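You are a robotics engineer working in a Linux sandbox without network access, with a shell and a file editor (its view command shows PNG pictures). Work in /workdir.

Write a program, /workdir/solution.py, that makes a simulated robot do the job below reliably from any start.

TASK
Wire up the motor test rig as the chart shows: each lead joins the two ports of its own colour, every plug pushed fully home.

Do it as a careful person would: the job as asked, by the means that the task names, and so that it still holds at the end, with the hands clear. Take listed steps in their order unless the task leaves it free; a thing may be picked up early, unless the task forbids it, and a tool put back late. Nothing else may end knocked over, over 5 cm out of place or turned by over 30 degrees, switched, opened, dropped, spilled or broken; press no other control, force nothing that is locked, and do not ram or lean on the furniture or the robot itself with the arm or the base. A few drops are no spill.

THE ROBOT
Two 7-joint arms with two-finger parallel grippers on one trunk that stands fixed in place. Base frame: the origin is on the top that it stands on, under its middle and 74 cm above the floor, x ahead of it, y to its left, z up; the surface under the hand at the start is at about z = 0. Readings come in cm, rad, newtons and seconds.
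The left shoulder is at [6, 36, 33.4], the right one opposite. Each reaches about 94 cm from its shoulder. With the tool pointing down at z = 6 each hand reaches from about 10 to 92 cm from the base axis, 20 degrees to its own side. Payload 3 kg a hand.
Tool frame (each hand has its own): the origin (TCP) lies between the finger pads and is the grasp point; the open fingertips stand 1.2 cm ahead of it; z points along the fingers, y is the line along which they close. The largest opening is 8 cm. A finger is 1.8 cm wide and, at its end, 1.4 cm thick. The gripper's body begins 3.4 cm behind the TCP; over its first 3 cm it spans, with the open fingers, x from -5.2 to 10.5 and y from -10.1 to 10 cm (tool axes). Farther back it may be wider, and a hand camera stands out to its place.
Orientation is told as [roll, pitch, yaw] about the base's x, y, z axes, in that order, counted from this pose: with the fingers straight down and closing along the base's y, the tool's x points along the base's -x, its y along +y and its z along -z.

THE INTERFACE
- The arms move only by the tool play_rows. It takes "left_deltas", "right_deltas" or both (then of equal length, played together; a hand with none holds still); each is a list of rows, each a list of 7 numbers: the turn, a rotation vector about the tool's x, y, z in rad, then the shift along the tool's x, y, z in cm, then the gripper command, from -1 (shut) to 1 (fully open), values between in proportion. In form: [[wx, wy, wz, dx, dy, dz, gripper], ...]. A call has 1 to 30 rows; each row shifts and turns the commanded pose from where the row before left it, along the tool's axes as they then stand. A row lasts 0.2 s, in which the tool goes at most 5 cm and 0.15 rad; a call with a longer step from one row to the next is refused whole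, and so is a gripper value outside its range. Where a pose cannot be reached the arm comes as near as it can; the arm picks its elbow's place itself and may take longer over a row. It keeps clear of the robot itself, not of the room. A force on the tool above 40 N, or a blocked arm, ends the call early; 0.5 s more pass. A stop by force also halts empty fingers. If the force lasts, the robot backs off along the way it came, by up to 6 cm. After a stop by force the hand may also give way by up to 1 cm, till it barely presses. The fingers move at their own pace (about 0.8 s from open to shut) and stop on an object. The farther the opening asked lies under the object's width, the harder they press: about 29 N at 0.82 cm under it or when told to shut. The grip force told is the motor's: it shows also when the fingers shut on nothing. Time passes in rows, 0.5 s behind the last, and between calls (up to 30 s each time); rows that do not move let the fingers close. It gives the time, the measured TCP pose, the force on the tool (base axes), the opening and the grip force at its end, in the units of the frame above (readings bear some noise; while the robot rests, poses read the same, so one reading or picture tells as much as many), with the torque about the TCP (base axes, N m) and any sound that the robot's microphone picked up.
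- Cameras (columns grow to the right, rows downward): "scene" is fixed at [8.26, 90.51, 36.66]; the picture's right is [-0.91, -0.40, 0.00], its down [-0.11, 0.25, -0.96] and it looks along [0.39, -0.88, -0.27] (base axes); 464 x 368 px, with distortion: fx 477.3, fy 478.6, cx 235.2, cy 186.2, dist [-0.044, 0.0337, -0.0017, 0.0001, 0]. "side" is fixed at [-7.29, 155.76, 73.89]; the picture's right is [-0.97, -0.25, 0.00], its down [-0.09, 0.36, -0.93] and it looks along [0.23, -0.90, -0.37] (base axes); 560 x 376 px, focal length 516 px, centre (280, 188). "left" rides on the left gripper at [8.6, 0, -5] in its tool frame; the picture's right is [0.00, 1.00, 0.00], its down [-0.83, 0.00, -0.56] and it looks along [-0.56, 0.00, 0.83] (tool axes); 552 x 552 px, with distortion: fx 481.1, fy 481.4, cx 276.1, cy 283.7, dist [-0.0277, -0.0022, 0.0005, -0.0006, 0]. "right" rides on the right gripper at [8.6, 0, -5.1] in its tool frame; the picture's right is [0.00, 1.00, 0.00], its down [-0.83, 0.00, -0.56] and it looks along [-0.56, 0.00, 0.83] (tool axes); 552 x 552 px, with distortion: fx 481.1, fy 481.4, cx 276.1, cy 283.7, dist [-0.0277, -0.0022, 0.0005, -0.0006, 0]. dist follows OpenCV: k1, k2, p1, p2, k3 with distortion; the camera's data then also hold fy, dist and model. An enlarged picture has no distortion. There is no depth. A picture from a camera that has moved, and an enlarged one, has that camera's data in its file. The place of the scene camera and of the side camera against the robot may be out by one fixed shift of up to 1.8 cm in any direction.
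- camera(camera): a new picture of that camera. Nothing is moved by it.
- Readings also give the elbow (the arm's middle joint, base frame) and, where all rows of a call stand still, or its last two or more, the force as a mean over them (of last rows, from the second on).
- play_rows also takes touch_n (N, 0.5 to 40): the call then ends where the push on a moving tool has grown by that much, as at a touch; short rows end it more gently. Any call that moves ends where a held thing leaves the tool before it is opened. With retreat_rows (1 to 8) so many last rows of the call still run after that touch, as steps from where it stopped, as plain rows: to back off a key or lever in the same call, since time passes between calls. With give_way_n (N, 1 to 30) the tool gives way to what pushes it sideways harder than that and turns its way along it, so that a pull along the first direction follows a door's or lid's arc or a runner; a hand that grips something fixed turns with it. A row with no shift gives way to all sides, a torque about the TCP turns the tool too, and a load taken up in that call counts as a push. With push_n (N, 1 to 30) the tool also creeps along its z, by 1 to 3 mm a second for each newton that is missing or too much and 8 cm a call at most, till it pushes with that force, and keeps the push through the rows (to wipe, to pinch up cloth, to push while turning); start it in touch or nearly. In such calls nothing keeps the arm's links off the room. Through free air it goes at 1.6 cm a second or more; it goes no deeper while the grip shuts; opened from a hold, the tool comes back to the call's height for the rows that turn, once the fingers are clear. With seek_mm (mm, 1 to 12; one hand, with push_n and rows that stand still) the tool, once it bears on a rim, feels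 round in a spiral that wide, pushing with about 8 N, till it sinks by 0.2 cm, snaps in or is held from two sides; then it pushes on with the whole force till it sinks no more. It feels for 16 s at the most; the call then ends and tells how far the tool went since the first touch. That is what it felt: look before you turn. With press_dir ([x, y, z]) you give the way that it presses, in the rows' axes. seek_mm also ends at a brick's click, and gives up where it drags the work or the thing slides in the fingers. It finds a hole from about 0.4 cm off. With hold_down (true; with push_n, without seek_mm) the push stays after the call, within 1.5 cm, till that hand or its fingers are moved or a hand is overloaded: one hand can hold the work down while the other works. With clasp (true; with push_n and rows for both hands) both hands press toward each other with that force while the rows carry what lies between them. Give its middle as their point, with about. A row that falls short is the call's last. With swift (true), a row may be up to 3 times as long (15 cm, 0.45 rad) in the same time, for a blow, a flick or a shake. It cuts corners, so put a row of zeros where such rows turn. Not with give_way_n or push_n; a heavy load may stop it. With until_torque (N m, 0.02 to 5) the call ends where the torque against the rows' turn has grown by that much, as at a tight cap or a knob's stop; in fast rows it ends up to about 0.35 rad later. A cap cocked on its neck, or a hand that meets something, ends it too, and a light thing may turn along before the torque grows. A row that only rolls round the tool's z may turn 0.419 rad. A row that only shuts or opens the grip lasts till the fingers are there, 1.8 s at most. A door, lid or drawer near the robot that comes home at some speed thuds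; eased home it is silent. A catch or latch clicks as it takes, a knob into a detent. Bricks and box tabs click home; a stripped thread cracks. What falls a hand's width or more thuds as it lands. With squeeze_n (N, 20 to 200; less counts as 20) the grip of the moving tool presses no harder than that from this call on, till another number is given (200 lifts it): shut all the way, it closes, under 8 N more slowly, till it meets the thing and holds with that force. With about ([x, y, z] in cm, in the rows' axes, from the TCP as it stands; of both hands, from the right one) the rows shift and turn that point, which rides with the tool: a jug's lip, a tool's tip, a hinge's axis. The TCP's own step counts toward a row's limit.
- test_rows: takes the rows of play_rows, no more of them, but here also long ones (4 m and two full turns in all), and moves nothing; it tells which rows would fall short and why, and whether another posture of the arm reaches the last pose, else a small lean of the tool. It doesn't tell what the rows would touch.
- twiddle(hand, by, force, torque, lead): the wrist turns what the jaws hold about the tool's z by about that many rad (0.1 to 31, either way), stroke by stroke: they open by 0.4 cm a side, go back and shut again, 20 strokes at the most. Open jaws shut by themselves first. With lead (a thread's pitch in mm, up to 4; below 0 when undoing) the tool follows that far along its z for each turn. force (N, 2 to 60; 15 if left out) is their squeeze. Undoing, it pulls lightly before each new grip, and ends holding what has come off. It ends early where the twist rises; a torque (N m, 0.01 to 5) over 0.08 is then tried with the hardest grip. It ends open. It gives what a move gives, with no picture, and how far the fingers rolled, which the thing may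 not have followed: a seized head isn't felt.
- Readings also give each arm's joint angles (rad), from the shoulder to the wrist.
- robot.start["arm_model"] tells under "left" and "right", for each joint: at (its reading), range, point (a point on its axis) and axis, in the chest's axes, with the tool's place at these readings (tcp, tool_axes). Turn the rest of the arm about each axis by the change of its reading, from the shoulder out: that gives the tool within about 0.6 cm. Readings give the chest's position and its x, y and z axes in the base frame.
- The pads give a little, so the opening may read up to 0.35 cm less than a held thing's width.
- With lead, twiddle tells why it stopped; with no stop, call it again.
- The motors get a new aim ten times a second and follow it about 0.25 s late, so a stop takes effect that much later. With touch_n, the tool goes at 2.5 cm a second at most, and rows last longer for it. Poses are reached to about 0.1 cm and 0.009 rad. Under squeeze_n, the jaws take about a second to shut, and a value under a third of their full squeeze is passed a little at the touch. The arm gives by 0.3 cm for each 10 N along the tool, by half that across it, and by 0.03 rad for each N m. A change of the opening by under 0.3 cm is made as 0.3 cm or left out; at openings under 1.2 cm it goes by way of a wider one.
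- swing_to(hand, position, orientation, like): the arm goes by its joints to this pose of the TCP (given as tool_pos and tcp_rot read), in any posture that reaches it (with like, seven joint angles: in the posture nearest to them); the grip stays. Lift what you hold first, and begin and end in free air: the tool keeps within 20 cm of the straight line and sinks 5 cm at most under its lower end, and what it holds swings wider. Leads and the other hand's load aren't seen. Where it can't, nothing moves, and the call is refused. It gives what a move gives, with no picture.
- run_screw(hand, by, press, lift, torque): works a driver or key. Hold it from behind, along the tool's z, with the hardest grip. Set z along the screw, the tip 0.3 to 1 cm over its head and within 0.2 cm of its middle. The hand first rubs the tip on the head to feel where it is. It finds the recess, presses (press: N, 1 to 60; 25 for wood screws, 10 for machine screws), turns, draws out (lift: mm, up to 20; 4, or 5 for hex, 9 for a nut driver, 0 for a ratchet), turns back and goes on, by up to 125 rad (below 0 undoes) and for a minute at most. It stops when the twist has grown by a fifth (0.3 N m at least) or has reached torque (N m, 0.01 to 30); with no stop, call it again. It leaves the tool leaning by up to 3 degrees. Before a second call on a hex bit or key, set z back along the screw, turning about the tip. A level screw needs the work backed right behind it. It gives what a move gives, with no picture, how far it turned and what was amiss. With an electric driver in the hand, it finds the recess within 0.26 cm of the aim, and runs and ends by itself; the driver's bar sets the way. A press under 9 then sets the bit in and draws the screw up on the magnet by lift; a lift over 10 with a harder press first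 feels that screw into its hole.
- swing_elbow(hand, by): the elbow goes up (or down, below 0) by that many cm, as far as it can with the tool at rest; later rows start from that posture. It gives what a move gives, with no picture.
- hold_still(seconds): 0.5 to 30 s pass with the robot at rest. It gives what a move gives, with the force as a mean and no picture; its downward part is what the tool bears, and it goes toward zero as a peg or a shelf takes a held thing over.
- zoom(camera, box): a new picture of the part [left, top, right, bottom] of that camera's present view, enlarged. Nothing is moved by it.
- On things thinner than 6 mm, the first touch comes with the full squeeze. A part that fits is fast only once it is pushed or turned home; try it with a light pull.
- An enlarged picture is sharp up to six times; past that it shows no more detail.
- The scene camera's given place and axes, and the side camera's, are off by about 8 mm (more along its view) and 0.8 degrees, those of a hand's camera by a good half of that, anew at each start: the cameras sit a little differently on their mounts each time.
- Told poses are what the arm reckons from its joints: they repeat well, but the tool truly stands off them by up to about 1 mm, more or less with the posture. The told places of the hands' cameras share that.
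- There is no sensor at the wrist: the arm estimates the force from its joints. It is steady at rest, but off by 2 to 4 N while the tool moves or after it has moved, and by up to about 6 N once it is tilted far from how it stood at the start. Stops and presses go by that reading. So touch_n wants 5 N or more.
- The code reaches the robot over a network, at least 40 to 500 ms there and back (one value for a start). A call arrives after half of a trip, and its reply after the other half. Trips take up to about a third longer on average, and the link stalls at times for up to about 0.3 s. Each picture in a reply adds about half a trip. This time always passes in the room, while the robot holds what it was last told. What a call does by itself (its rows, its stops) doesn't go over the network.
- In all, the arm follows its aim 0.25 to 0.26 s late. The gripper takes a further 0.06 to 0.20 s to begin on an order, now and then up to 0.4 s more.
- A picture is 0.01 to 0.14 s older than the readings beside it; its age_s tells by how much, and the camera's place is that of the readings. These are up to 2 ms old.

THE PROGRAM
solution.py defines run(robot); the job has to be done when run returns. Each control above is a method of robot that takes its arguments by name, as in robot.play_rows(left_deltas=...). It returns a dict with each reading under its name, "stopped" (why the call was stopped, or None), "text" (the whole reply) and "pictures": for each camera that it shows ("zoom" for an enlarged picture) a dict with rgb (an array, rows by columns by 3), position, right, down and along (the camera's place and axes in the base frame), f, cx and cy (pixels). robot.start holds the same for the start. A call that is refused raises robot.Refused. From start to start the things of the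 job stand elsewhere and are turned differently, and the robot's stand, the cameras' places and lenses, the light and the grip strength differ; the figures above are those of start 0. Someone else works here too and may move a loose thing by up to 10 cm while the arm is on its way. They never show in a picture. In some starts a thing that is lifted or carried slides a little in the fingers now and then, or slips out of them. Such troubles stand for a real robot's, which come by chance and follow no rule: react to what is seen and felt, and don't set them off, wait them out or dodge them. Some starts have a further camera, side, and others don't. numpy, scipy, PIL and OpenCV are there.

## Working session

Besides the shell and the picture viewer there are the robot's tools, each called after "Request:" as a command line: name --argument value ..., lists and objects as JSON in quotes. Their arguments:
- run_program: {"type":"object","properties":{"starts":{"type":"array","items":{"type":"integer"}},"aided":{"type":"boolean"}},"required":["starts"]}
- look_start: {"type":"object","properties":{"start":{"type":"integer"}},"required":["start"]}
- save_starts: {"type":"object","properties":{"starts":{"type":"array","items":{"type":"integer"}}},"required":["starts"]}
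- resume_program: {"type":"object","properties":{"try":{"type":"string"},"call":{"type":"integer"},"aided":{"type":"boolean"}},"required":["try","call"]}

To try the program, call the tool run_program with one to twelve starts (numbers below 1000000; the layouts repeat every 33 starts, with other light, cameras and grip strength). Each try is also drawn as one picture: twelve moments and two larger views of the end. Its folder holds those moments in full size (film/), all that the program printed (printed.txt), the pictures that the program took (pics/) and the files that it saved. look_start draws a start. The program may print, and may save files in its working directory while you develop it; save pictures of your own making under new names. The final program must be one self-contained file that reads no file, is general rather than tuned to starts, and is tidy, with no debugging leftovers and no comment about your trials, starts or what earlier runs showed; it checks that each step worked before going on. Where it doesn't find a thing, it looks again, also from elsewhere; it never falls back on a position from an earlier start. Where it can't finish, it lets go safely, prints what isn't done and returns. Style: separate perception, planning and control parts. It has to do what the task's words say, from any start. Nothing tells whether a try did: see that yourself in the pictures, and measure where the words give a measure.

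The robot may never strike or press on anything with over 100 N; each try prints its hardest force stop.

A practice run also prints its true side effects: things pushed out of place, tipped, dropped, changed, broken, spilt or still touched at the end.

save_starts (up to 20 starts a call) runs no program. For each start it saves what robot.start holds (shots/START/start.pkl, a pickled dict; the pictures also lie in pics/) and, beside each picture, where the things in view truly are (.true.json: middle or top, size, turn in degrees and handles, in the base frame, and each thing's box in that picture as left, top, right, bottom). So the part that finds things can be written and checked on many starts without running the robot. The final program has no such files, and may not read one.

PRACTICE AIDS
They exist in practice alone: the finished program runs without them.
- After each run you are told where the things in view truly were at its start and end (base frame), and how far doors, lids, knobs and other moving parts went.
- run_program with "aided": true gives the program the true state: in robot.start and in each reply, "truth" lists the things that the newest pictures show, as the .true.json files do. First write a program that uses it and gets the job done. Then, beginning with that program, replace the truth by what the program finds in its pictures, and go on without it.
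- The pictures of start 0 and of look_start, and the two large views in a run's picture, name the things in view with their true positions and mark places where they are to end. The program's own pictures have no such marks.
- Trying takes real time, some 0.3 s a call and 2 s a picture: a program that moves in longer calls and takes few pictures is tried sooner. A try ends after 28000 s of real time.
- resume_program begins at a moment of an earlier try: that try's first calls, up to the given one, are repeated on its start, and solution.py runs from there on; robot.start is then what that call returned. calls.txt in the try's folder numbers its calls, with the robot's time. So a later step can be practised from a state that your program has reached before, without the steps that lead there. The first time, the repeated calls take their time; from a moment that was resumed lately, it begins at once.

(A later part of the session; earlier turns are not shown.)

```bash
cd /workdir && cat src/g_plans.py
```

```text
CAMERA = make_pose((8.6, 0, -5), np.column_stack([(0, 1, 0), unit((-0.83, 0, -0.56)), unit((-0.56, 0, 0.83))]))
STRAIGHT_DOWN = 34 * DEG        # the tool's pitch at which its camera looks straight down
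HOVER = 5.0
ELBOW_ROOM = 35.0               # an upright tool cannot come nearer to its own shoulder
PICK_OPENING, PINCH_OPENING, TAKE_OPENING, RELEASE_OPENING = 2.0, 3.2, 4.0, 1.7
ROLLS = np.arange(-180, 180, 15) * DEG
GRIP_DEPTHS = (1.3, 0.72, 0.4)
TWIST_STEP = 7 * DEG
SLIDING = 0.5                   # how far a plug may slide in the fingers as it is pushed home
FRONT_GRIP = 0.7                # how much of a plug's body lies between the pads that pick it up

# How far out from the port and how high over its seat the hand goes to lay the free plug down.
LAYING_WAY = ((21, 18), (17, 14), (9, 8), (0, HOVER))
BEARINGS = np.array([flat(angle) for angle in np.arange(0, 360, 10) * DEG])

# An errand brings a plug to a port. Either the lead's other plug is home at the anchor, or layings has
# each hand's cost of laying it down at each bearing from the port. curls has that of each bearing for the cable.
Errand = namedtuple("Errand", "shape port anchor_port anchor layings curls")
Pick = namedtuple("Pick", "cost hand way pose hover")
Insertion = namedtuple("Insertion", "cost roll pose hover")
Meeting = namedtuple("Meeting", "cost giving roll hover curl outlet")


def cheapest(costs, count):
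    """The indices of the lowest finite costs."""
    order = np.argsort(costs)[:count]
    return order[np.isfinite(costs[order])]


def viewing_pose(target, distance, yaw, pitch):
    pose = tool_pose((0, 0, 0), yaw, pitch)
    camera = pose @ CAMERA
    return shifted(pose, target - distance * camera[:3, 2] - camera[:3, 3])


def rest_pose(side):
    return tool_pose((37, side * 37, 44), -side * 90 * DEG)


def slanted_poses(side, random, count=50000):
    """Random turns of a tool that points down and toward the other arm."""
    angles = random.uniform((0, 110 * DEG, -np.pi), (np.pi, 165 * DEG, np.pi), (count, 3)) * (-side, 1, 1)
    poses = np.tile(np.eye(4), (count, 1, 1))
    poses[:, :3, :3] = Rotation.from_euler("ZYZ", angles).as_matrix()
    return poses


def inline_hold(shape, depth):
    """A plug that points along the fingers, which reach so deep over its body."""
    return make_pose((0, 0, FINGERTIP + shape.shoulder - depth))


def hand_links(hold, grip):
    """For each roll, where the taker is in the giver's frame as a plug passes from the hold to the grip,
    and the least gap between the hands as the one comes and the other goes."""
    links = hold @ np.array([turn("z", roll) for roll in ROLLS]) @ inverse(grip)
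    giver, taker = hand_balls(PICK_OPENING), hand_balls(TAKE_OPENING)
    stages = [backed(links, back) for back in (0, 2, 4)] + [shifted(links, back * UP) for back in (1.5, 3, HOVER)]
    return links, np.min([ball_gap(giver[None, :, :3], giver[:, 3], apply(stage, taker[:, :3]), taker[:, 3], False)
                          for stage in stages], 0)


def bearing_of(directions):
    """The index of the bearing that is nearest to each direction."""
    return (directions @ BEARINGS.T).argmax(-1)


def turning_cost(anchor):
    """The cost of each rad that an arm turns with a lead in its hand."""
    return 0.2 if anchor is None else 0.6


def laying_costs(layings, curl):
    """The cost of each bearing for the free plug if the cable tends to this side."""
    return layings + 4 * np.arccos(np.clip(BEARINGS @ unit(curl * (1, 1, 0)), -1, 1)) ** 2


class SlotSearch:
    """Where to try next for a slot that should take a blade at the mouth's pose, but may lie a little off."""

    def __init__(self, mouth):
        self.mouth = mouth
        self.offsets = grid((-0.48, -0.48), (0.49, 0.49), 0.04, 0).reshape(-1, 3)
        self.chances = (1 + (length(self.offsets) / 0.27) ** 2) ** -3

    def best(self):
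        return self.mouth @ make_pose(self.offsets[self.chances.argmax()])

    def rule_out(self, plug):
        for pose, sureness in ((plug, 0.9), (self.best(), 0.3)):
            misses = (self.offsets - (inverse(self.mouth) @ pose)[:3, 3])[:, :2] / (0.09, 0.11)
            self.chances *= 1 - sureness * np.exp(-length(misses) ** 4)


class Planner(Router):
    """Chooses grasps, meetings of the hands, and ways to the ports."""

    def __init__(self, start, room, floor):
        super().__init__(start, room)
        self.floor = floor
        self.mishaps = np.zeros((0, 3))
        self.laid = np.zeros((PORT_COUNT, len(BEARINGS)))       # the cost of laying a lead as it was laid before
        self.gripped = 0 * self.laid                            # and that of taking a plug as it was tried before
        self.slants = {hand: slanted_poses(arm.side, self.random) for hand, arm in self.arms.items()}
        self.rests = {hand: arm.postures(rest_pose(arm.side)[None])[0][0] for hand, arm in self.arms.items()}

    def note_mishap(self, place):
        self.mishaps = np.vstack([self.mishaps, place])

    def note_laying(self, port, out):
        self.laid[port] += 3 * np.maximum(BEARINGS @ out, 0) ** 8

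    def note_grip(self, port, across):
        self.gripped[port] += 5 * (BEARINGS @ across) ** 4

    @contextlib.contextmanager
    def venture(self, place):
        """Note the place if what is done there fails."""
        try:
            yield
        except Trouble:
            self.note_mishap(place)
            raise

    def dislike(self, places):
        """The cost of trying again where a step has failed."""
        gaps = length((places[..., None, :] - self.mishaps)[..., :2])
        return 3 * np.maximum(1 - gaps / 4, 0).sum(-1)

    def crampedness(self, hand, places, allowance=0):
        """By how much the places lie too near the hand's shoulder."""
        return np.maximum(ELBOW_ROOM - allowance - length((places - self.arms[hand].points[0])[..., :2]), 0)

    def approaches(self, hand, poses, opening, back=0.0, near=None, pull=0.15):
        """For each pose: the posture there, the posture drawn back from it, and their cost."""
        arm = self.arms[hand]
        joints, cost = arm.postures(poses, near, pull)
        hover, reached = arm.follow(joints, backed(poses, back))
        room = np.minimum(self.room_clearance(hand, joints, opening, False), self.room_clearance(hand, hover, opening))
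        cost = cost + arm.strain(hover) + 0.3 * np.maximum(2 - room, 0)
        return joints, hover, np.where(reached & (room > 0.3), cost, np.inf)

    def clear_of_partner(self, hand, joints, opening, partner=None):
        partner = self.rests[other(hand)] if partner is None else partner
        return self.arm_clearance(hand, joints, opening, partner[None], 8) > 2.5

    def follows(self, hand, joints, poses):
        """The postures in which the arm passes through the poses, as far as it freely can."""
        arm, postures = self.arms[hand], [joints]
        for pose in poses:
            joints, reached = arm.follow(postures[-1][None], pose)
            if not reached[0] or arm.margins(joints).min() < min(0.2, arm.margins(postures[0]).min() - 0.02):
                break
            postures.append(joints[0])
        postures = np.array(postures)
        free = (self.room_clearance(hand, postures, 1, False) > 0.3) & self.clear_of_partner(hand, postures, 1)
        return postures[1:][np.cumprod(free[1:]) > 0]

    def lift(self, hand, joints, pose, load, toward=np.zeros(3)):
        """Where to lift a plug to from the pose: the share of the wanted way that the arm can go,
        the tool's pose there, and its posture."""
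        end = apply(pose @ load.hold, (0, 0, -load.shape.end))
        if load.anchor is None:
            way = toward + max(Load.HANG + 0.5 - end[2], 0) * UP
        else:
            way = 3 * unit(load.anchor - end) * (1, 1, 0) + max(9 - end[2], 0) * UP
        first = shifted(pose, min(way[2], 3) * UP)
        best = (0, first, joints)
        for aside in [np.zeros(3)] + [r * length(way) * flat(a * DEG) for r in (0.2, 0.4) for a in range(0, 360, 45)]:
            poses = [first, *straight(first, shifted(pose, way + aside), 2.5)]
            postures = self.follows(hand, joints, poses)
            share = len(postures) / len(poses) - 0.01 * length(aside)
            if share > best[0]:
                best = (share, poses[len(postures) - 1], postures[-1])
            if len(postures) == len(poses):
                break
        return best

    def withdrawals(self, hand, joints, pose, outlet):
        """Ways for fingers that have just left a plug to get clear of all cables: each an opening,
        a step aside, and the poses of a rise till a cable that hung on them would be taut.

        A cable may lie on the top of a pad, so on the first they open wide and step back from the outlet."""
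        first = [(opening, -outlet * aside, 0) for opening in (5.5, 3.5, RELEASE_OPENING) for aside in (3, 1.5, 0)]
        others = [(RELEASE_OPENING, 0, 0), (3.5, 3 if outlet > 0 else -3, 0), (3.5, 0, 3), (3.5, 0, -3), (3.5, 3, 0)]
        for options in [first] + [[option] for option in others]:
            for opening, *aside in options:
                corner = pose @ make_pose((*aside, 0))
                step, rise = straight(pose, corner, 1.1), straight(corner, backed(corner, 16), 0.55)
                rise = rise[:max(len(self.follows(hand, joints, [*step, *rise])) - len(step), 4)]
                free = len(rise) > 10 and self.finger_clearance(np.vstack([step, rise]), opening).min() > 0.1
                if free or (opening, *aside) == first[-1]:
                    yield opening, step, rise
                    break

    def retreat(self, hand, state):
        """The tool's pose a few cm back or up from where it is, where the arm has the most room."""
        (joints, opening), partner = state[hand], state[other(hand)]
        arm = self.arms[hand]
        pose = arm.poses(joints[None])[0]
        poses = np.array([shifted(backed(pose, back), up * UP) for back, up in ((4, 0), (3, 3), (0, 4), (0, 0))])
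        postures, reached = arm.follow(np.tile(joints, (len(poses), 1)), poses)
        room = np.minimum(self.room_clearance(hand, postures, opening),
                          self.arm_clearance(hand, postures, opening, partner[0][None], partner[1]))
        room[-1] = min(room[-1], 0.5)
        return poses[np.argmax(np.where(reached & (arm.margins(postures).min(1) > 0.05), room, -np.inf))]

    def headroom(self, pose, load):
        """How far the hand and its plug can go straight down."""
        drops = np.arange(0, pose[2, 3], 0.5)
        room = self.load_clearance(np.array([shifted(pose, -drop * UP) for drop in drops]), load, 6)
        return drops[max(np.cumprod(room > 0.5).sum() - 1, 0)]

    def load_clearance(self, poses, load, opening=1.1):
        return np.minimum(self.hand_clearance(self.room.distance, poses, opening),
                          self.room.distance((poses @ load.hold)[:, :3, 3]))

    def finger_clearance(self, poses, opening):
        balls = finger_balls(opening)
        return (self.room.distance(apply(poses, balls[:, :3])) - balls[:, 3]).min(-1)

    # --- picking up --------------------------------------------------------------------------------

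    def lowered(self, pose, opening, bites, play):
        """The tool over a thing at the pose's place, with some play left to the room and the fingertips
        past that place by the greater of the bites, or at least by the lesser; or None."""
        poses = np.array([backed(pose, FINGERTIP - past) for past in np.arange(*bites, -0.04)])
        free = np.minimum(self.finger_clearance(poses, opening), self.finger_clearance(poses, 1.1)) > play
        return poses[free.argmax()] if free.any() else None

    def front_grasp(self, shape, plug, flip, lean, bank, play=0.1):
        """The tool's pose that has the pads on the plug's front end. It is square to the plug but for
        the lean, which is over 0 toward the cable, and banks about it to keep a finger over an edge."""
        pitch = -np.cos(flip) * (lean + np.arcsin(plug[2, 2]))
        place = apply(plug, (0, 0, -shape.pin - FRONT_GRIP / 2))
        pose = tilted(tool_pose(place, np.arctan2(plug[1, 2], plug[0, 2]) + flip, pitch), bank * plug[:3, 2])
        pose = pose @ make_pose((-np.cos(flip) * (PAD - FRONT_GRIP) / 2, 0, 0))
        return self.lowered(pose, PICK_OPENING, (0.6, -0.05), play)

    def clutter(self, tools, opening):
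        """The cost of what lies under the open fingers: cables give way, but plugs do not."""
        strip = grid((-1, opening / 2 + 0.05), (1.01, opening / 2 + 1.5), 0.2, FINGERTIP).reshape(-1, 3)
        points = apply(tools, np.vstack([strip, strip * (1, -1, 1)]))
        leads, plugs = (self.floor.sample(points, cover).mean(-1) for cover in self.floor.cover())
        return np.where(plugs < 0.15, 20 * leads + 80 * plugs, np.inf)

    def reachable(self, grasps, opening, back=HOVER):
        """Picks from (cost, way, pose) of grasps, the best first. Places of repeated failures are left out."""
        poses = np.array([pose for *_, pose in grasps]).reshape(-1, 4, 4)
        dislikes = self.dislike(poses[:, :3, 3])
        fit = (dislikes < 4.5) & (self.hand_clearance(self.room.distance, poses, opening) > 0)
        for far in np.arange(0.7, back, 0.7):
            fit &= self.finger_clearance(backed(poses, far), opening) > 0
        loops = np.maximum(-self.hand_clearance(self.room.loop_distance, poses, opening), 0)
        costs = np.where(fit, dislikes + self.clutter(poses, opening) + 0.4 * loops, np.inf)
        grasps = ranked((cost + more, way, pose) for (cost, way, pose), more in zip(grasps, costs))[:200]
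        picks = []
        for hand in HANDS if grasps else ():
            poses = np.array([pose for *_, pose in grasps])
            joints, hover, strain = self.approaches(hand, poses, opening, back)
            strain += 15 * np.maximum(np.abs(joints[:, 0]) - 1.3, 0)
            strain[~self.clear_of_partner(hand, joints, opening)] = np.inf
            picks += [Pick(cost + more, hand, way, pose, posture)
                      for (cost, way, pose), posture, more in zip(grasps, hover, strain)]
        return ranked(picks)

    def picks(self, shape, plug):
        """The grasps by the plug's front end that leave room for the other hand, the best first."""
        grasps = []
        for flip, lean in itertools.product((0, np.pi), np.arange(-12, 19, 6) * DEG):
            options = []
            for bank in np.array((0, -8, 8, -16, 16)) * DEG:
                pose = self.front_grasp(shape, plug, flip, lean, bank)
                if pose is not None:
                    bite = FINGERTIP - apply(inverse(pose) @ plug, -(shape.pin + FRONT_GRIP / 2) * UP)[2]
                    options.append((12 * max(0.3 - bite, 0) + 3 * (abs(lean) + abs(bank)), (flip, lean, bank), pose))
            for cost, way, pose in ranked(options)[:2]:
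                gaps = hand_links(inverse(pose) @ plug, inline_hold(shape, GRIP_DEPTHS[0]))[1]
< truncated lines 279-357 >
...anchor is None:
            return 0.0
        ways = np.linspace(starts + 0 * goals, goals, 16)
        anchors = apply(inverse(self.arms[hand].poses(ways.reshape(-1, 7))), anchor + 3 * UP)
        angles = np.angle((anchors @ (1, 1j, 0)).reshape(len(ways), -1) * (curls @ (1, -1j, 0)))
        excess = np.maximum(np.abs(np.unwrap(angles, axis=0)[-1]) - 100 * DEG, 0)
        return 1.5 * excess + 2 * np.maximum(excess - 1, 0) ** 2

    def takers_grip(self, hand, errand):
        """The deepest grip that leaves the hand a fair choice of ways to bring the plug home, and those ways."""
        options = []
        for shallowness, depth in enumerate(GRIP_DEPTHS):
            grip = inline_hold(errand.shape, depth)
            insertions = self.insertions(hand, errand, grip, ROLLS, play=0.2)
            if insertions:
                options.append((shallowness ** 2 - np.sqrt(len(insertions)), grip, insertions))
        return ranked(options)[0][1:] if options else None

    def entries(self, errand, load, tool, favoured):
        """Ways to bring a plug over its port, each as shifts from the tool's pose at the seat.

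        They come straight down and, to push away a cable that may lie there, from the side by turns."""
        shape, mouth = errand.shape, self.room.port(errand.port) + 2 * UP
        last = (shape.pin + 0.4) * UP

        def free(shifts):
            poses = np.array([shifted(tool, by) for by in shifts])
            plug = self.room.distance(shape.points(poses @ load.hold, 0, shape.pin + 0.3, shape.shoulder - 0.5))
            return ((plug > (0.1, 0.7, 0.7)).all()
                    and (self.hand_clearance(self.room.distance, poses, 2 * shape.radius) > 0.2).all())

        options = []
        for side in BEARINGS[::3]:
            for rise, past in itertools.product((0, 0.3, 0.8, 1.7), (1.2, 0.6, 0)):
                low = (shape.pin + 0.14 + rise) * UP
                if free(low + np.arange(-past, 3.1, 0.3)[:, None] * side):
                    cost = 1.5 * rise - past - side @ favoured - 0.4 * min(self.room.loop_distance(mouth + 3 * side), 2)
                    options.append((cost, side, [3 * side + HOVER * UP, 3 * side + low, low - past * side, low, last]))
                    break
        while True:
            yield [last]
            if options:
                (_, tried, shifts), *rest = ranked(options)
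                options = [(cost + 3 * max(side @ tried, 0) ** 2, side, more) for cost, side, more in rest]
                yield shifts

    def twisting(self, hand, joints, tool, tip):
        """Small turns, in the tool's axes, that twist an upright plug to and fro as far as there is room."""
        pivot, reaches = make_pose(apply(tool, tip)), []
        for step in (TWIST_STEP, -TWIST_STEP):
            poses = np.array([pivot @ turn("z", count * step) @ inverse(pivot) @ tool for count in range(4)])
            room = self.hand_clearance(self.room.distance, poses, 1.1)
            poses = poses[np.cumprod(room > min(room[0] - 0.1, 0.1)) > 0]
            reaches.append(max(len(self.follows(hand, joints, poses[1:])), 1))
        return np.outer(np.repeat((1, -1, 1), (reaches[0], sum(reaches), reaches[1])), TWIST_STEP * tool[2, :3])

    def standing_grasps(self, shape, port):
        """(cost, hand, grip, insertion) of the ways to take a plug in its port, the best first."""
        errand, options, cable = Errand(shape, port, *[None] * 4), [], self.room.seated.pop(port)
        for hand in HANDS:
            grip, insertions = self.takers_grip(hand, errand) or (None, ())
            options += [(way.cost + 4 * abs(way.pose[:3, 1] @ cable) + self.gripped[port, bearing_of(way.pose[:3, 1])],
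                         hand, grip, way) for way in insertions]
        self.room.seated[port] = cable
        return ranked(options)

    # --- handing over ------------------------------------------------------------------------------

    def meetings(self, giver, joints, load, errand, grip, insertions, tries=80):
        """The ways to pass a plug on from the giver in this posture, the best first.

        The taker comes along the plug from behind, with the cable hanging out between its fingers."""
        taker, pull = other(giver), turning_cost(load.anchor)
        now = self.arms[giver].poses(joints[None])[0]
        cost, gives, takes, rolls, cables = self.meeting_poses(giver, load, grip, (now @ load.hold)[:3, 3])
        outlets = np.sign(np.sum(takes[:, :3, 0] * cables, 1))
        curls = ((gives[:, :3, :3] @ load.curl)[:, None] @ takes[:, :3, :3])[:, 0]
        curls = unit(curls + 0.4 * outlets[:, None] * (1, 0, 0))
        onward = np.array([np.where(np.abs(np.sin(rolls - way.roll)) * load.shape.keyed < 0.01, way.cost, np.inf)
                           + errand.curls[taker][bearing_of(curls @ way.pose[:3, :3].T)]
                           + pull * angle_between(takes, way.pose) for way in insertions])
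        cost += (outlets > 0) * (4 if load.shape.keyed else 2)          # there the cable may hang before the camera
        guess = cost + onward.min(0) + pull * angle_between(gives, now)
        best = cheapest(guess, 20 * tries)
        for poses, opening in ((gives[best], PICK_OPENING), (takes[best], TAKE_OPENING)):
            room = self.hand_clearance(self.room.distance, poses, opening)
            loops = self.hand_clearance(self.room.loop_distance, poses, opening)
            tightness = np.where(room > 0.5, 0.3 * np.maximum(2 - room, 0) + 0.25 * np.maximum(-loops, 0), np.inf)
            cost[best] += tightness
            guess[best] += tightness
        best = best[cheapest(guess[best] + self.random.uniform(0, 1, len(best)), tries)]
        if not len(best):
            return []
        ways = [insertions[i] for i in onward[:, best].argmin(0)]
        giving, _, giving_cost = self.approaches(giver, gives[best], PICK_OPENING, HOVER, joints, pull)
        goals = np.array([way.hover for way in ways])
        taking, hover, taking_cost = self.approaches(taker, takes[best], TAKE_OPENING, HOVER, goals, pull)
        taking_cost += self.winding(taker, taking, goals, curls[best], errand.anchor)
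        giving_cost += self.winding(giver, joints, giving, -load.hold[:3, 2], errand.anchor)
        cost = cost[best] + giving_cost + taking_cost + [
            way.cost + errand.curls[taker][bearing_of(way.pose[:3, :3] @ curl)] for way, curl in zip(ways, curls[best])]
        cost[self.arm_clearance(taker, taking, TAKE_OPENING, giving, PICK_OPENING, False) < 0.3] = np.inf
        return ranked(map(Meeting, cost, giving, rolls[best], hover, curls[best], outlets[best]))

    def meeting_poses(self, giver, load, grip, near):
        """Random meetings in which the hands form a V: their cost, the giver's and the taker's poses,
        the taker's roll about the plug, and which way the cable hangs."""
        side = self.arms[giver].side
        links, gaps = hand_links(load.hold, grip)
        choice = self.random.choice(np.flatnonzero(gaps >= min(gaps.max(), 0.8)), len(self.slants[giver]))
        gives = self.slants[giver]
        pointing = (gives[:, :3, :3] @ links[choice, :3, 2:3])[..., 0]
        fit = (pointing[:, 2] < -0.3) & (side * pointing[:, 1] > -0.1) & (gaps[choice] > 0.4)
        gives, choice = gives[fit], choice[fit]
        plugs = gives @ load.hold
        cost, ends, cables = self.meeting_places(load, plugs[:, :3, 2], near)
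        gives = shifted(gives, ends - apply(plugs, (0, 0, -load.shape.end)))
        takes = gives @ links[choice]
        askew = np.abs(np.sum(unit(np.cross(plugs[:, :3, 2], cables)) * takes[:, :3, 0], 1))
        cost += 2 * askew + side * (gives[:, 1, 2] - takes[:, 1, 2]) + 0.6 * np.maximum(2 - gaps[choice], 0)
        fit = np.isfinite(cost) & (askew < 0.6)
        return cost[fit], gives[fit], takes[fit], ROLLS[choice[fit]], cables[fit]

    def meeting_places(self, load, axes, near):
        """Random places for the ends of plugs that point along the axes: their cost, the places,
        and which way the cable hangs."""
        if load.anchor is None:
            ends = self.random.uniform((18, -28, Load.HANG), (42, 28, Load.HANG + 4), axes.shape)
            cables = np.tile(-UP, (len(axes), 1))
            cost = 0.4 * np.maximum(7 - self.room.rig_distance(ends * (1, 1, 0)), 0)
        else:
            ends = load.anchor + self.random.uniform((-14, -14, 6), (14, 14, 17), axes.shape)
            cables = unit(unit(load.anchor + 3 * UP - ends) - 0.5 * UP)
            span = length(ends - 2 * axes - load.anchor - 5 * UP)
            cost = np.where(span < 14, 0.15 * np.abs(span - 11), np.inf)
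        doubling = np.maximum(np.sum(axes * cables, 1) - 0.45, 0) + np.maximum(-axes[:, 2] - 0.55, 0)
        return cost + 0.08 * length(ends - near) + 5 * doubling, ends, cables

    # --- laying the free end down ------------------------------------------------------------------

    def awkwardness(self, colour, places, yaws):
        """How hard a plug would be to take that lay at each place and pointed along its yaw."""
        heights = self.room.floor_height(places)
        tools = np.array([tool_pose(place + 1.5 * flat(yaw) + (height + 1.9) * UP, yaw)
                          for place, yaw, height in zip(places, yaws, heights)])
        rooms = [self.hand_clearance(self.room.distance, tools @ turn("z", flip), PICK_OPENING) for flip in (0, np.pi)]
        return (8 * (np.max(rooms, 0) < 0.3) + 1 * (np.min(rooms, 0) < 0.3) + 2 * heights + self.dislike(places)
                + 6 * self.floor.sample(places, self.floor.crowding(colour))
                + 0.5 * np.maximum(2 - self.room.loop_distance(places + 3 * UP), 0))

    def layings(self, shape, port):
        """For each bearing from the port, the cost of laying the lead's free plug down there.
        The plug comes to rest some way off that bearing, so the neighbouring ones count too."""
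        foot, yaws = self.room.port(port) * (1, 1, 0), np.arctan2(BEARINGS[:, 1], BEARINGS[:, 0])
        costs = np.mean([self.awkwardness(shape.colour, foot + far * BEARINGS, yaws) for far in (9, 11, 13, 15)], 0)
        weights = np.maximum(BEARINGS @ BEARINGS.T - np.cos(45 * DEG), 0)
        track = foot + np.arange(10, 25)[:, None, None] * BEARINGS
        crowding = self.floor.sample(track, self.floor.crowding(shape.colour)).mean(0)
        costs = weights @ costs / weights.sum(1) + 2 * crowding
        return np.where(self.room.distance(track + 1.5 * UP).min(0) > 0.9, costs + self.laid[port], np.inf)

    def lay_downs(self, hand, errand, insertions, curl):
        """Ways to the port that draw the lead's free plug over a bare patch till it lies there, the best
        first. Each is its first posture, its poses, and the insertion that it leads to."""
        options, tries = [], np.zeros(len(BEARINGS))
        for way in insertions:
            costs = laying_costs(errand.layings[hand], way.pose[:3, :3] @ curl)
            options += [(way.cost + cost - costs.min(), bearing, way) for bearing, cost in enumerate(costs)]
        for _, bearing, way in ranked(options):
            out, tries[bearing] = BEARINGS[bearing], tries[bearing] + 1
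            for lean in np.array((0, 20, 40)) * DEG if tries[bearing] < 6 else ():
                poses = [shifted(tilted(way.pose, np.cross(out, UP) * lean * far / 21), far * out + z * UP)
                         for far, z in LAYING_WAY]
                backward = chained(poses[::-1], 4)
                postures = self.follows(hand, way.hover, backward)
                if len(postures) == len(backward):
                    yield postures[-1], poses, way
                    break

    def bare_patches(self, colour, near):
        """Where a loose lead may be laid: the cost, the place of its held part, and the way it is drawn there."""
        places, yaws = grid((8, -36), (48, 37), 2, 0), np.arange(0, 360, 45) * DEG
        costs = np.mean([self.awkwardness(colour, places.reshape(-1, 3), np.full(places[..., 0].size, yaw))
                         for yaw in yaws[::2]], 0).reshape(places.shape[:2])
        costs = np.float32(costs + 0.3 * np.maximum(18 - places[..., 0], 0))
        patches = []
        for place, yaw in itertools.product(places[1:-1:2, 1:-1:2].reshape(-1, 3), yaws):
            strip = place + apply(turn("z", yaw), grid((-18, -4), (4.1, 4.1), 2, 0).reshape(-1, 3))
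            cells = (strip - places[0, 0])[:, 1::-1] / 2
            if (cells >= 0).all() and (cells <= np.array(costs.shape[::-1]) - 1).all():
                patches.append((2 * lookup(costs, cells).mean() + 0.06 * length(place - near), place, flat(yaw)))
        return ranked(patches)

    def patches_around(self, load, near):
        """The same for a plug whose lead is plugged in at its other end."""
        outs = np.tile(BEARINGS, (4, 1))
        places = load.anchor * (1, 1, 0) + np.repeat((10, 12, 14, 16), len(BEARINGS))[:, None] * outs
        yaws = np.arctan2(outs[:, 1], outs[:, 0])
        costs = np.mean([self.awkwardness(load.shape.colour, places + off, yaws) for off in ring(2.5, 6)], 0)
        free = np.min([self.room.distance(places + far * outs + 1.5 * UP) for far in (-2, 0, 2)], 0) > 0.9
        return ranked(zip(np.where(free, costs + 0.15 * length(places - near), np.inf), places, outs))

    def set_downs(self, hand, joints, load):
        """Ways to put a held lead on the table, the best first: each its first posture and its poses."""
        near = self.arms[hand].poses(joints[None])[0, :3, 3] * (1, 1, 0)
        tail = load.curl if load.hold[2, 2] > 0.7 else -load.hold[:3, 2]
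        if load.anchor is None:
            patches, run, drop = self.bare_patches(load.shape.colour, near), 16, Load.HANG
        else:
            patches, run, drop = self.patches_around(load, near), 2, 6
        patches = [(cost + 0.5 * self.crampedness(hand, place - np.outer((0, run), out)).max(), place, out)
                   for cost, place, out in patches]
        for _, place, out in ranked(patches)[:40]:
            height = self.room.floor_height(place) + max(FINGERTIP, load.hold[2, 3]) + 0.5
            poses = np.array([tool_pose(height * UP, yaw) for yaw in np.arange(0, 360, 30) * DEG])
            poses = shifted(poses, place - load.shape.centre(poses @ load.hold) * (1, 1, 0))
            low, _, cost = self.approaches(hand, poses, 6, HOVER, joints, turning_cost(load.anchor))
            cost += self.winding(hand, joints, low, tail, load.anchor) - 2 * (poses @ load.hold)[:, :3, 2] @ out
            for _, posture, pose in ranked(zip(cost, low, poses))[:3]:
                way = [shifted(pose, drop * UP - run * out), shifted(pose, 2 * UP - out), pose]
                backward = chained(way[::-1], 4)
                postures = self.follows(hand, posture, backward)
                if len(postures) == len(backward) and self.load_clearance(chained(way, 0.5), load).min() > 0.2:
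                    yield postures[-1], way
                    break
```

```bash
cd /workdir && sed -n 275,360p src/g_plans.py
```

```text
                    bite = FINGERTIP - apply(inverse(pose) @ plug, -(shape.pin + FRONT_GRIP / 2) * UP)[2]
                    options.append((12 * max(0.3 - bite, 0) + 3 * (abs(lean) + abs(bank)), (flip, lean, bank), pose))
            for cost, way, pose in ranked(options)[:2]:
                gaps = hand_links(inverse(pose) @ plug, inline_hold(shape, GRIP_DEPTHS[0]))[1]
                if gaps.max() > 0.7:
                    grasps.append((cost + np.mean(gaps < 0.8), way, pose))
        return self.reachable(grasps, PICK_OPENING)

    def on_lead(self, shape, plug):
        """(place, yaw) of spots anywhere on a loose lead, of which this may be a plug."""
        return [(place + self.room.floor_height(place) * UP, yaw) for place, yaw in self.floor.strands(shape.colour)
                if plug is None or length(place - shape.centre(plug)) < 15]

    @staticmethod
    def at_plug(shape, plug):
        """(place, yaw) of spots on and just behind a plug."""
        return [(place, np.arctan2(plug[1, 2], plug[0, 2]))
                for place in shape.points(plug, *np.arange(shape.pin + 0.7, shape.end + 2, 0.7))]

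    def pinches(self, spots):
        """The grasps of a lead at these spots, the best first.

        Jaws that come in askew turn the lead as they shut; jaws that lean take it with their lower corners."""
        grasps = []
        for (place, yaw), flip, skew, lean in itertools.product(spots, (0, np.pi), np.arange(-45, 46, 15) * DEG,
                                                                np.array((0, 15, -15, 30, -30)) * DEG):
            pose = tool_pose(place, yaw + flip + skew, lean) @ make_pose((0.6 * np.sign(lean), 0, 0))
            pose = self.lowered(pose, PINCH_OPENING, (1.6, -0.05 if lean else 0.1), 0.02)
            if pose is not None:
                cramped = max(8 - self.room.distance(backed(pose, 8)[:3, 3]), 0)
                grasps.append((2 * abs(skew) + 5 * abs(lean) + 0.2 * cramped, None, pose))
        return self.reachable(grasps, PINCH_OPENING, 3)

    def useful_picks(self, errand, plug, curl):
        """The grasps from which the plug can be brought to its port, the best first."""
        picks, tried = [], set()
        takers = {hand: self.takers_grip(other(hand), errand) for hand in HANDS}
        for pick in self.picks(errand.shape, plug):
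            if (pick.hand, pick.way[0]) not in tried and takers[pick.hand]:
                tried.add((pick.hand, pick.way[0]))
                load = Load(errand.shape, inverse(pick.pose) @ plug, errand.anchor, curl @ pick.pose[:3, :3])
                share, _, joints = self.lift(pick.hand, pick.hover, pick.pose, load)
                for meeting in self.meetings(pick.hand, joints, load, errand, *takers[pick.hand], tries=30)[:1]:
                    picks.append(pick._replace(cost=pick.cost + 6 * (1 - share) + meeting.cost))
        return ranked(picks)

    # --- plugging in -------------------------------------------------------------------------------

    def errand(self, shape, port, anchor_port):
        """The cable should keep off the open ports, and tend to where the lead's other plug is to be."""
        place, anchor = self.room.port(port), None if anchor_port is None else self.room.port(anchor_port)
        roots = np.array([place] if anchor is None else [place, (place + anchor) / 2])
        cables = (roots[:, None, None] + np.arange(2, 8)[:, None, None] * BEARINGS).reshape(-1, len(BEARINGS), 3)
        curls = sum(np.maximum(1 - length((cables - self.room.port(index))[..., :2]).min(0) / 3, 0)
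                    for index in range(PORT_COUNT) if index != port and index not in self.room.seated)
        if anchor is not None:
            curls = curls + np.maximum(BEARINGS @ unit(place - anchor), 0)
            return Errand(shape, port, anchor_port, anchor, None, dict.fromkeys(HANDS, curls))
        costs, starts = self.layings(shape, port), place + LAYING_WAY[0][0] * BEARINGS
        layings = {hand: costs + 1.5 * self.crampedness(hand, starts, 5) for hand in HANDS}
        curls = {hand: curls + [laying_costs(layings[hand], curl).min() for curl in BEARINGS] for hand in HANDS}
        return Errand(shape, port, None, None, layings, curls)

    def insertions(self, hand, errand, hold, rolls, near=None, curl=None, play=-0.15):
        """The ways to push a held plug home that leave the fingers so much play, the best first."""
        seat = seated_pose(self.room.rig, errand.port, errand.shape)
        poses = np.array([seat @ turn("z", roll) @ inverse(hold) for roll in rolls])
        fingers = self.finger_clearance(poses, RELEASE_OPENING)
        rolls, poses, fingers = (np.array(column)[fingers > play] for column in (rolls, poses, fingers))
        if not len(poses):
            return []
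        joints, hover, cost = self.approaches(hand, poses, RELEASE_OPENING, HOVER, near, turning_cost(errand.anchor))
        cost[~self.clear_of_partner(hand, joints, RELEASE_OPENING)] = np.inf
        pushed = self.finger_clearance(shifted(poses, -SLIDING * UP), 1.1)
        cost += np.maximum(0.5 - fingers, 0) + 20 * np.maximum(0.1 - fingers, 0) + 10 * np.maximum(-pushed, 0)
        if curl is not None:
            cost += errand.curls[hand][bearing_of(poses[:, :3, :3] @ curl)]
            cost += self.winding(hand, near, hover, curl, errand.anchor)
        return ranked(map(Insertion, cost, rolls, poses, hover))

    def winding(self, hand, starts, goals, curls, anchor):
        """The cost of winding a cable that leads to the anchor round the fingers, on each way between postures."""
        if anchor is None:
            return 0.0
        ways = np.linspace(starts + 0 * goals, goals, 16)
        anchors = apply(inverse(self.arms[hand].poses(ways.reshape(-1, 7))), anchor + 3 * UP)
```

```bash
cd /workdir && sed -n 1,340p src/i_job.py
```

```text
# =============================================================================
# The job: its steps, their checks, and what to do where one fails
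# =============================================================================

# The leans about the tool's axes, in degrees, through which a binding blade is rocked.
ROCKING = ((0, 4, 0), (0, -4, 0), (3, 0, 3), (-3, 0, -3), (0, 9, 0), (0, -9, 0), (-3, 0, 5), (3, 0, -5), (0, 0, 0))

# How far a plug may be off its hold (as in PlugShape.nudge) once it has been taken, carried, or pushed.
TAKEN, CARRIED, PUSHED = (0.15, 0.1, 0.2, 0.01, 0.08), (0.02, 0.1, 0.1, 0.01, 0.04), (0.08, 0.1, 0.35, 0.01, 0.15)

BEVEL = 0.29            # how deep the bevel round a slot goes
OVER_CABLES = 6.0       # with the tool so high over a port, its pads do not get under the leads nearby

# The hands and the yaws, in degrees, with which the ports are looked at.
CHECKING_SIDES = (("left", -40), ("left", -100), ("left", 10), ("right", 50), ("right", 100), ("right", 145))


class Job:
    ROUNDS, ATTEMPTS = 7, 6

    def __init__(self, robot):
        self.hands, self.room, self.floor = Hands(robot), Room(), Floor()
        self.planner = Planner(robot.start, self.room, self.floor)
        self.arms = self.planner.arms
        self.eyes = Eyes(self.hands, self.arms)
        self.rigs = {}          # the rig's pose as each arm reckons it
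        self.ports = {}         # colour: its two ports, the outer one first
        self.spots = {}         # colour: where its lead was last seen or left
        self.loads = {}         # hand: what it holds
        self.high = set()       # the ports whose plugs stood high at the last check
        self.pushes = np.zeros(PORT_COUNT, int)     # how often each port's plug was seated again

    def wire_up(self):
        for subject, step in (("rig", self.study_rig), ("bench", self.survey)):
            if not any(self.attempt(subject, step) for _ in range(3)):
                return
        for _ in range(self.ROUNDS):
            self.wire_leads()
            if self.attempt("ports", self.check_ports, 0.25) and not self.undone():
                break

    def undone(self):
        """The colours of the leads that have not been seen with both plugs fully home."""
        return [colour for colour in COLOURS
                if not self.ports or not self.wired(colour) or self.high & set(self.ports[colour])]

    def wired(self, colour):
        return all(port in self.room.seated for port in self.ports[colour])

    def wire_leads(self):
        """Bring one plug after another home, always of the first lead that lacks one and has attempts left."""
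        attempts = dict.fromkeys(COLOURS, self.ATTEMPTS)
        while due := [colour for colour in COLOURS if attempts[colour] and not self.wired(colour)]:
            attempts[due[0]] -= 1
            if not self.attempt(f"{due[0]} lead", self.connect, self.errand(due[0])) or self.hands.pops:
                self.attempt("ports", self.check_ports)

    def attempt(self, subject, step, *arguments):
        """Tells whether the step worked; if not, the hands are empty and back again."""
        try:
            step(*arguments)
            return True
        except Trouble as trouble:
            print(f"{subject}: {trouble}")
            self.recover()
            return False

    def errand(self, colour):
        first, second = sorted(self.ports[colour], key=lambda port: port in self.room.seated)
        return self.planner.errand(PlugShape(colour), first, second if second in self.room.seated else None)

    def connect(self, errand):
        try:
            giver = self.pick_up(errand)
        except NoGrasp as trouble:
            self.rearrange(errand, trouble.plug)
            raise
        self.hand_over(giver, errand)
        self.plug_in(other(giver), errand)

    def rearrange(self, errand, plug):
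        """Lay a lead whose plugs cannot be taken down anew; if need be, unplug its other end for that."""
        shape, picks = errand.shape, []
        if errand.anchor is None:
            picks, plug = self.planner.pinches(self.planner.on_lead(shape, plug)), None
        elif plug is not None:
            picks = self.planner.pinches(self.planner.at_plug(shape, plug))
        if shape.colour in self.spots:
            self.planner.note_mishap(self.spots[shape.colour])
        if picks:
            self.pinch_up(errand, picks[0], plug)
            self.set_down(picks[0].hand)
            self.rest(picks[0].hand)
        elif errand.anchor is not None:
            back = self.planner.errand(shape, errand.anchor_port, None)
            self.plug_in(self.unplug(back), back)

    def recover(self):
        """Put down what is still held, and bring both hands back."""
        for hand in sorted(HANDS, key=lambda hand: hand in self.loads):
            for step in (self.set_down, self.let_go, self.rest):
                try:
                    step(hand)
                except Trouble as trouble:
                    print(trouble)

    # --- moving ------------------------------------------------------------------------------------

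    def go(self, hand, joints, load=None):
        """Swing to the posture, planning anew where the arm leaves its way; tells whether it got there."""
        arm = self.arms[hand]
        if np.abs(self.hands.joints(hand) - joints).max() < 0.02:
            return True
        for _ in range(3):
            way = self.planner.route(hand, self.hands.state(), joints, load)
            if way is None:
                break
            if all(self.hands.swing(hand, arm, posture) for posture in way):
                return True
            if self.hands.is_at(hand, arm.poses(joints[None])[0]):
                return True
        return False

    def go_to_any(self, hand, poses, dislike=0.0):
        joints, _, cost = self.planner.approaches(hand, np.array(poses), self.hands.width(hand),
                                                  near=self.hands.joints(hand))
        cost = cost + dislike
        cost[~self.planner.clear_of_partner(hand, joints, 8, self.hands.joints(other(hand)))] = np.inf
        return any(self.go(hand, joints[i]) for i in np.argsort(cost)[:3] if np.isfinite(cost[i]))

    def rest(self, hand):
        """Bring the arm back; where it finds no way, it first draws the hand back."""
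        for _ in range(4):
            if self.go(hand, self.planner.rests[hand]):
                return
            self.hands.touch(hand, self.planner.retreat(hand, self.hands.state()), 12, 0.5)
        raise Trouble(f"the {hand} arm found no way back")

    def look_at(self, hand, point, distance):
        ways = np.array(list(itertools.product((0, -40, 40, -80, 80), (0, -14, 12)))) * DEG
        poses = [viewing_pose(point, distance, yaw, STRAIGHT_DOWN + lean) for yaw, lean in ways]
        return self.go_to_any(hand, poses, np.abs(ways) @ (0.3, 4))

    # --- getting to know the bench -----------------------------------------------------------------

    def study_rig(self):
        for hand in HANDS:
            pose = self.hands.pose(hand)
            self.hands.slide(hand, shifted(pose, max(36 - pose[2, 3], 0.1) * UP), 4)
        self.rest("right")
        for place in ((35, 3, 0), (25, 12, 0), (40, 18, 0), (35, -12, 0), (20, -5, 0)):
            if self.look_at("left", np.array(place), 44):
                self.room.rig = find_rig(self.eyes.view("left"))
                if self.room.rig is not None:
                    break
        else:
            raise Trouble("the rig was not found")
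        for hand in HANDS:
            self.study_camera(hand)
            self.rest(hand)
        if not self.ports:
            raise Trouble("the ports' colours were not made out")

    def study_camera(self, hand):
        """See the ports from several sides, to learn the camera's mount and colours and the rig's pose."""
        middle, side, views = apply(self.room.rig, (-3.5, 3, 2.6)), self.arms[hand].side, []
        for distance, yaw, pitch in ((38, 0, 34), (27, 0, 5), (27, 50, 5), (27, 95, 0), (27, 95, 28), (27, 140, 30)):
            poses = [viewing_pose(middle, distance + more, -side * yaw * DEG, pitch * DEG) for more in (0, 6)]
            if self.go_to_any(hand, poses, (0, 1)):
                views.append(self.eyes.view(hand))
        self.eyes.mounts[hand], self.rigs[hand] = calibrate(views, self.room.rig)
        self.room.rig = self.rigs[hand]
        self.eyes.palettes[hand] = Palette(views[0], self.room.rig)
        self.ports = self.ports or pair_ports(views, self.eyes.palettes[hand], self.room.rig)
        self.room.pairs = list(self.ports.values())

    def survey(self):
        """Look the whole bench over for the chart and the loose leads."""
        views = []
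        for hand in HANDS:
            for x, y in ((15, 19), (40, 22)):
                if self.look_at(hand, np.array([x, self.arms[hand].side * y, 0]), 46):
                    views.append(self.eyes.view(hand))
                    self.floor.take_in(views[-1], self.room)
            self.rest(hand)
        if self.room.chart is None:
            self.room.chart = find_chart(self.floor)
        for colour in COLOURS:
            shape = PlugShape(colour)
            if not any(port in self.room.seated for port in self.ports[colour]):
                found = distinct([plug for view in views for plug in find_plugs(view, shape, self.room)], shape)
                places = [shape.centre(plug) for _, plug in found[:1]] + [p for p, _ in self.floor.strands(colour)]
                self.spots.update({colour: place for place in places[:1]})

    def watch_ports(self, weight):
        """Look at the ports from one side after another, till it is plain what each of them holds."""
        watches = [PortWatch(port, PlugShape(colour)) for colour, ports in self.ports.items() for port in ports]
        for hand, yaw in CHECKING_SIDES:
            doubtful = [watch for watch in watches if not watch.is_plain(weight)]
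            if doubtful:
                self.rest(other(hand))
                self.hands.fingers(hand, 8)
                middle = np.mean([self.room.port(watch.port) for watch in doubtful], 0)
                poses = [viewing_pose(middle, far, yaw * DEG, pitch * DEG) for far in (30, 36) for pitch in (-7, 2)]
                for watch in doubtful if self.go_to_any(hand, poses, np.arange(4)) else ():
                    watch.take_in(self.eyes.port_view(hand, self.room.port(watch.port)), self.rigs[hand])
        for hand in HANDS:
            self.rest(hand)
        return [watch for watch in watches if watch.rises]

    def check_ports(self, weight=0.06):
        """Note which ports hold a plug, and see to the plugs that are not fully home."""
        self.hands.pops, self.high = 0, set()
        watches = self.watch_ports(weight)
        for watch in watches:
            if not watch.is_empty():
                self.room.seated.setdefault(watch.port, np.zeros(3))
            elif watch.port in self.room.seated:
                print(f"{watch.shape.colour} lead: a plug is out of its port again")
                self.spots[watch.shape.colour] = self.room.port(watch.port) + 4 * self.room.seated.pop(watch.port)
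        for watch in watches:
            if not watch.is_empty() and watch.rise() > watch.HOME:
                print(f"{watch.shape.colour} lead: a plug stands {watch.rise():.2f} cm high")
                self.high.add(watch.port)
                self.attempt(f"{watch.shape.colour} lead", self.seat_again, watch.shape, watch.port, watch.rise())

    # --- taking a lead up --------------------------------------------------------------------------

    def look_for(self, errand):
        """Look for the lead's loose plugs from one place after another. Each time that there seem to be
        some, gives the hand that sees them and each (score, pose)."""
        shape = errand.shape
        for attempt in range(3):
            if attempt == 2 and errand.anchor is None or shape.colour not in self.spots:
                self.survey()
            spot = self.spots.get(shape.colour, self.room.port(errand.port))
            if errand.anchor is not None and attempt:
                spot = errand.anchor + (3 - 2 * attempt) * 5 * np.cross(UP, unit(spot - errand.anchor))
            hand = "left" if spot[1] > 0 else "right"
            self.rest(other(hand))
            self.hands.fingers(hand, 8)
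            if self.look_at(hand, spot * (1, 1, 0), 34 + 5 * attempt):
                view = self.eyes.view(hand)
                self.floor.take_in(view, self.room)
                found = [(score, plug) for score, plug in find_plugs(view, shape, self.room)
                         if errand.anchor is None or length(plug[:3, 3] - errand.anchor) < CABLE_LENGTH + 3]
                if found:
                    yield hand, found[:2]

    def look_from_side(self, hand, shape, plug):
        """A close view of a lying plug from its side, in a list that is empty if there is no way to one."""
        middle, yaw = shape.centre(plug), np.arctan2(plug[1, 2], plug[0, 2])
        ways = np.array(list(itertools.product((-90, 90), (0, -25, 25, -50, 50), (0, 10), (26, 33))))
        poses = np.array([viewing_pose(middle, far, yaw + (side + off) * DEG, pitch * DEG)
                          for side, off, pitch, far in ways])
        rays = middle + np.arange(2, 14, 2)[:, None, None] * unit((poses @ CAMERA)[:, :3, 3] - middle)
        hidden = 5 * (self.room.distance(rays).min(0) < 0.5) + (self.room.loop_distance(rays).min(0) < 0)
        found = self.go_to_any(hand, poses, np.abs(ways) @ (0, 0.03, 0.08, 0.08) + hidden)
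        return [self.eyes.close_view(hand, middle + UP, 10)] if found else []

    def loose_plugs(self, errand):
        """The lead's loose plugs that a closer look confirms, the handiest first, each with its views."""
        shape, confirmed = errand.shape, False
        for hand, found in self.look_for(errand):
            found = ranked((min((pick.cost for pick in self.planner.picks(shape, plug)), default=50) - 5 * score,
                            plug, self.eyes.close_view(hand, shape.centre(plug), 10)) for score, plug in found)
            for _, plug, above in found:
                views = [above] + self.look_from_side(hand, shape, plug)
                plug, fit = locate_resting_plug(views, shape, plug, self.room)
                if fit > 0.58:
                    confirmed = True
                    yield plug, views
            if confirmed:
                return

    def choose_pick(self, errand):
        """The best grasp, with its plug, the roll of that plug's blade, and the side to which the cable bends."""
        shape = errand.shape
        stuck = None
        for plug, views in self.loose_plugs(errand):
            stuck, self.spots[shape.colour] = plug, shape.centre(plug)
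            roll = turn("z", resting_roll(views, shape, plug) if shape.keyed else 0)
            curl = self.floor.curl(shape, plug) * (errand.anchor is None)
            for pick in self.planner.useful_picks(errand, plug @ roll, curl):
                return pick, plug, roll, curl
        raise NoGrasp("no loose plug was found" if stuck is None else "no plug can be taken where it lies", stuck)

    def pick_up(self, errand):
        """Take a plug by its front end, across the fingers; tells with which hand."""
        shape = errand.shape
        pick, plug, roll, curl = self.choose_pick(errand)
        with self.planner.venture(pick.pose[:3, 3]):
            self.hover(pick)
            near = self.eyes.close_view(pick.hand, shape.points(plug, 2.0)[0], 7)
            plug, (fit,) = fit_plug([near], [1e-3], shape, plug, (0.03, 0.3, 0.2, 0.1, 0.02))
            if fit < 0.4:
                raise Trouble("the plug is not where it was seen")
            for play in (0.06, -0.1):
                pose = self.planner.front_grasp(shape, plug, *pick.way, play)
                if pose is not None:
                    break
            else:
                raise Trouble("there is no room for the fingers")
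            self.grasp(pick.hand, pose, PICK_OPENING, (0.8, 1.35))
        hold = centred(inverse(self.hands.pose(pick.hand)) @ plug @ roll)
        self.take_up(pick.hand, Load(shape, hold, errand.anchor, curl @ pose[:3, :3]))
        return pick.hand

    def pinch_up(self, errand, pick, plug):
        """Take a lead by any part of it, or close to the plug if that is given."""
        with self.planner.venture(pick.pose[:3, 3]):
            self.hover(pick)
            self.grasp(pick.hand, pick.pose, PINCH_OPENING, (0.15, 1.6))
        hold = make_pose((0, 0, 0.9)) @ turn("y", 90 * DEG) if plug is None else centred(inverse(pick.pose) @ plug)
        self.take_up(pick.hand, Load(errand.shape, hold, errand.anchor))

    def unplug(self, errand):
        """Draw a plug out of the errand's port; tells with which hand."""
        hand = self.grasp_standing(errand)
        self.draw_out(hand, errand.port)
        toward = 0.8 * (self.spots[errand.shape.colour] - self.room.port(errand.port)) * (1, 1, 0)
        self.take_up(hand, self.loads[hand], toward)
        return hand

    def grasp_standing(self, errand, rise=0.0):
        """Take hold of the plug in the errand's port, so that its cable runs out between the fingers;
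        tells with which hand."""
        for _, hand, grip, way in self.planner.standing_grasps(errand.shape, errand.port)[:4]:
            self.rest(other(hand))
            self.hands.fingers(hand, RELEASE_OPENING + 1)
            if self.go(hand, way.hover):
                break
        else:
            raise Trouble("there is no way to the plug in its port")
        self.room.rig = self.rigs[hand]
        plug = shifted(seated_pose(self.room.rig, errand.port, errand.shape), rise * UP)
        pose = plug @ turn("z", way.roll) @ inverse(grip)
        self.planner.note_grip(errand.port, pose[:3, 1])
        self.grasp(hand, pose, RELEASE_OPENING, (0.8, 1.35), 2.3)
        curl = self.room.seated[errand.port] @ pose[:3, :3]
```

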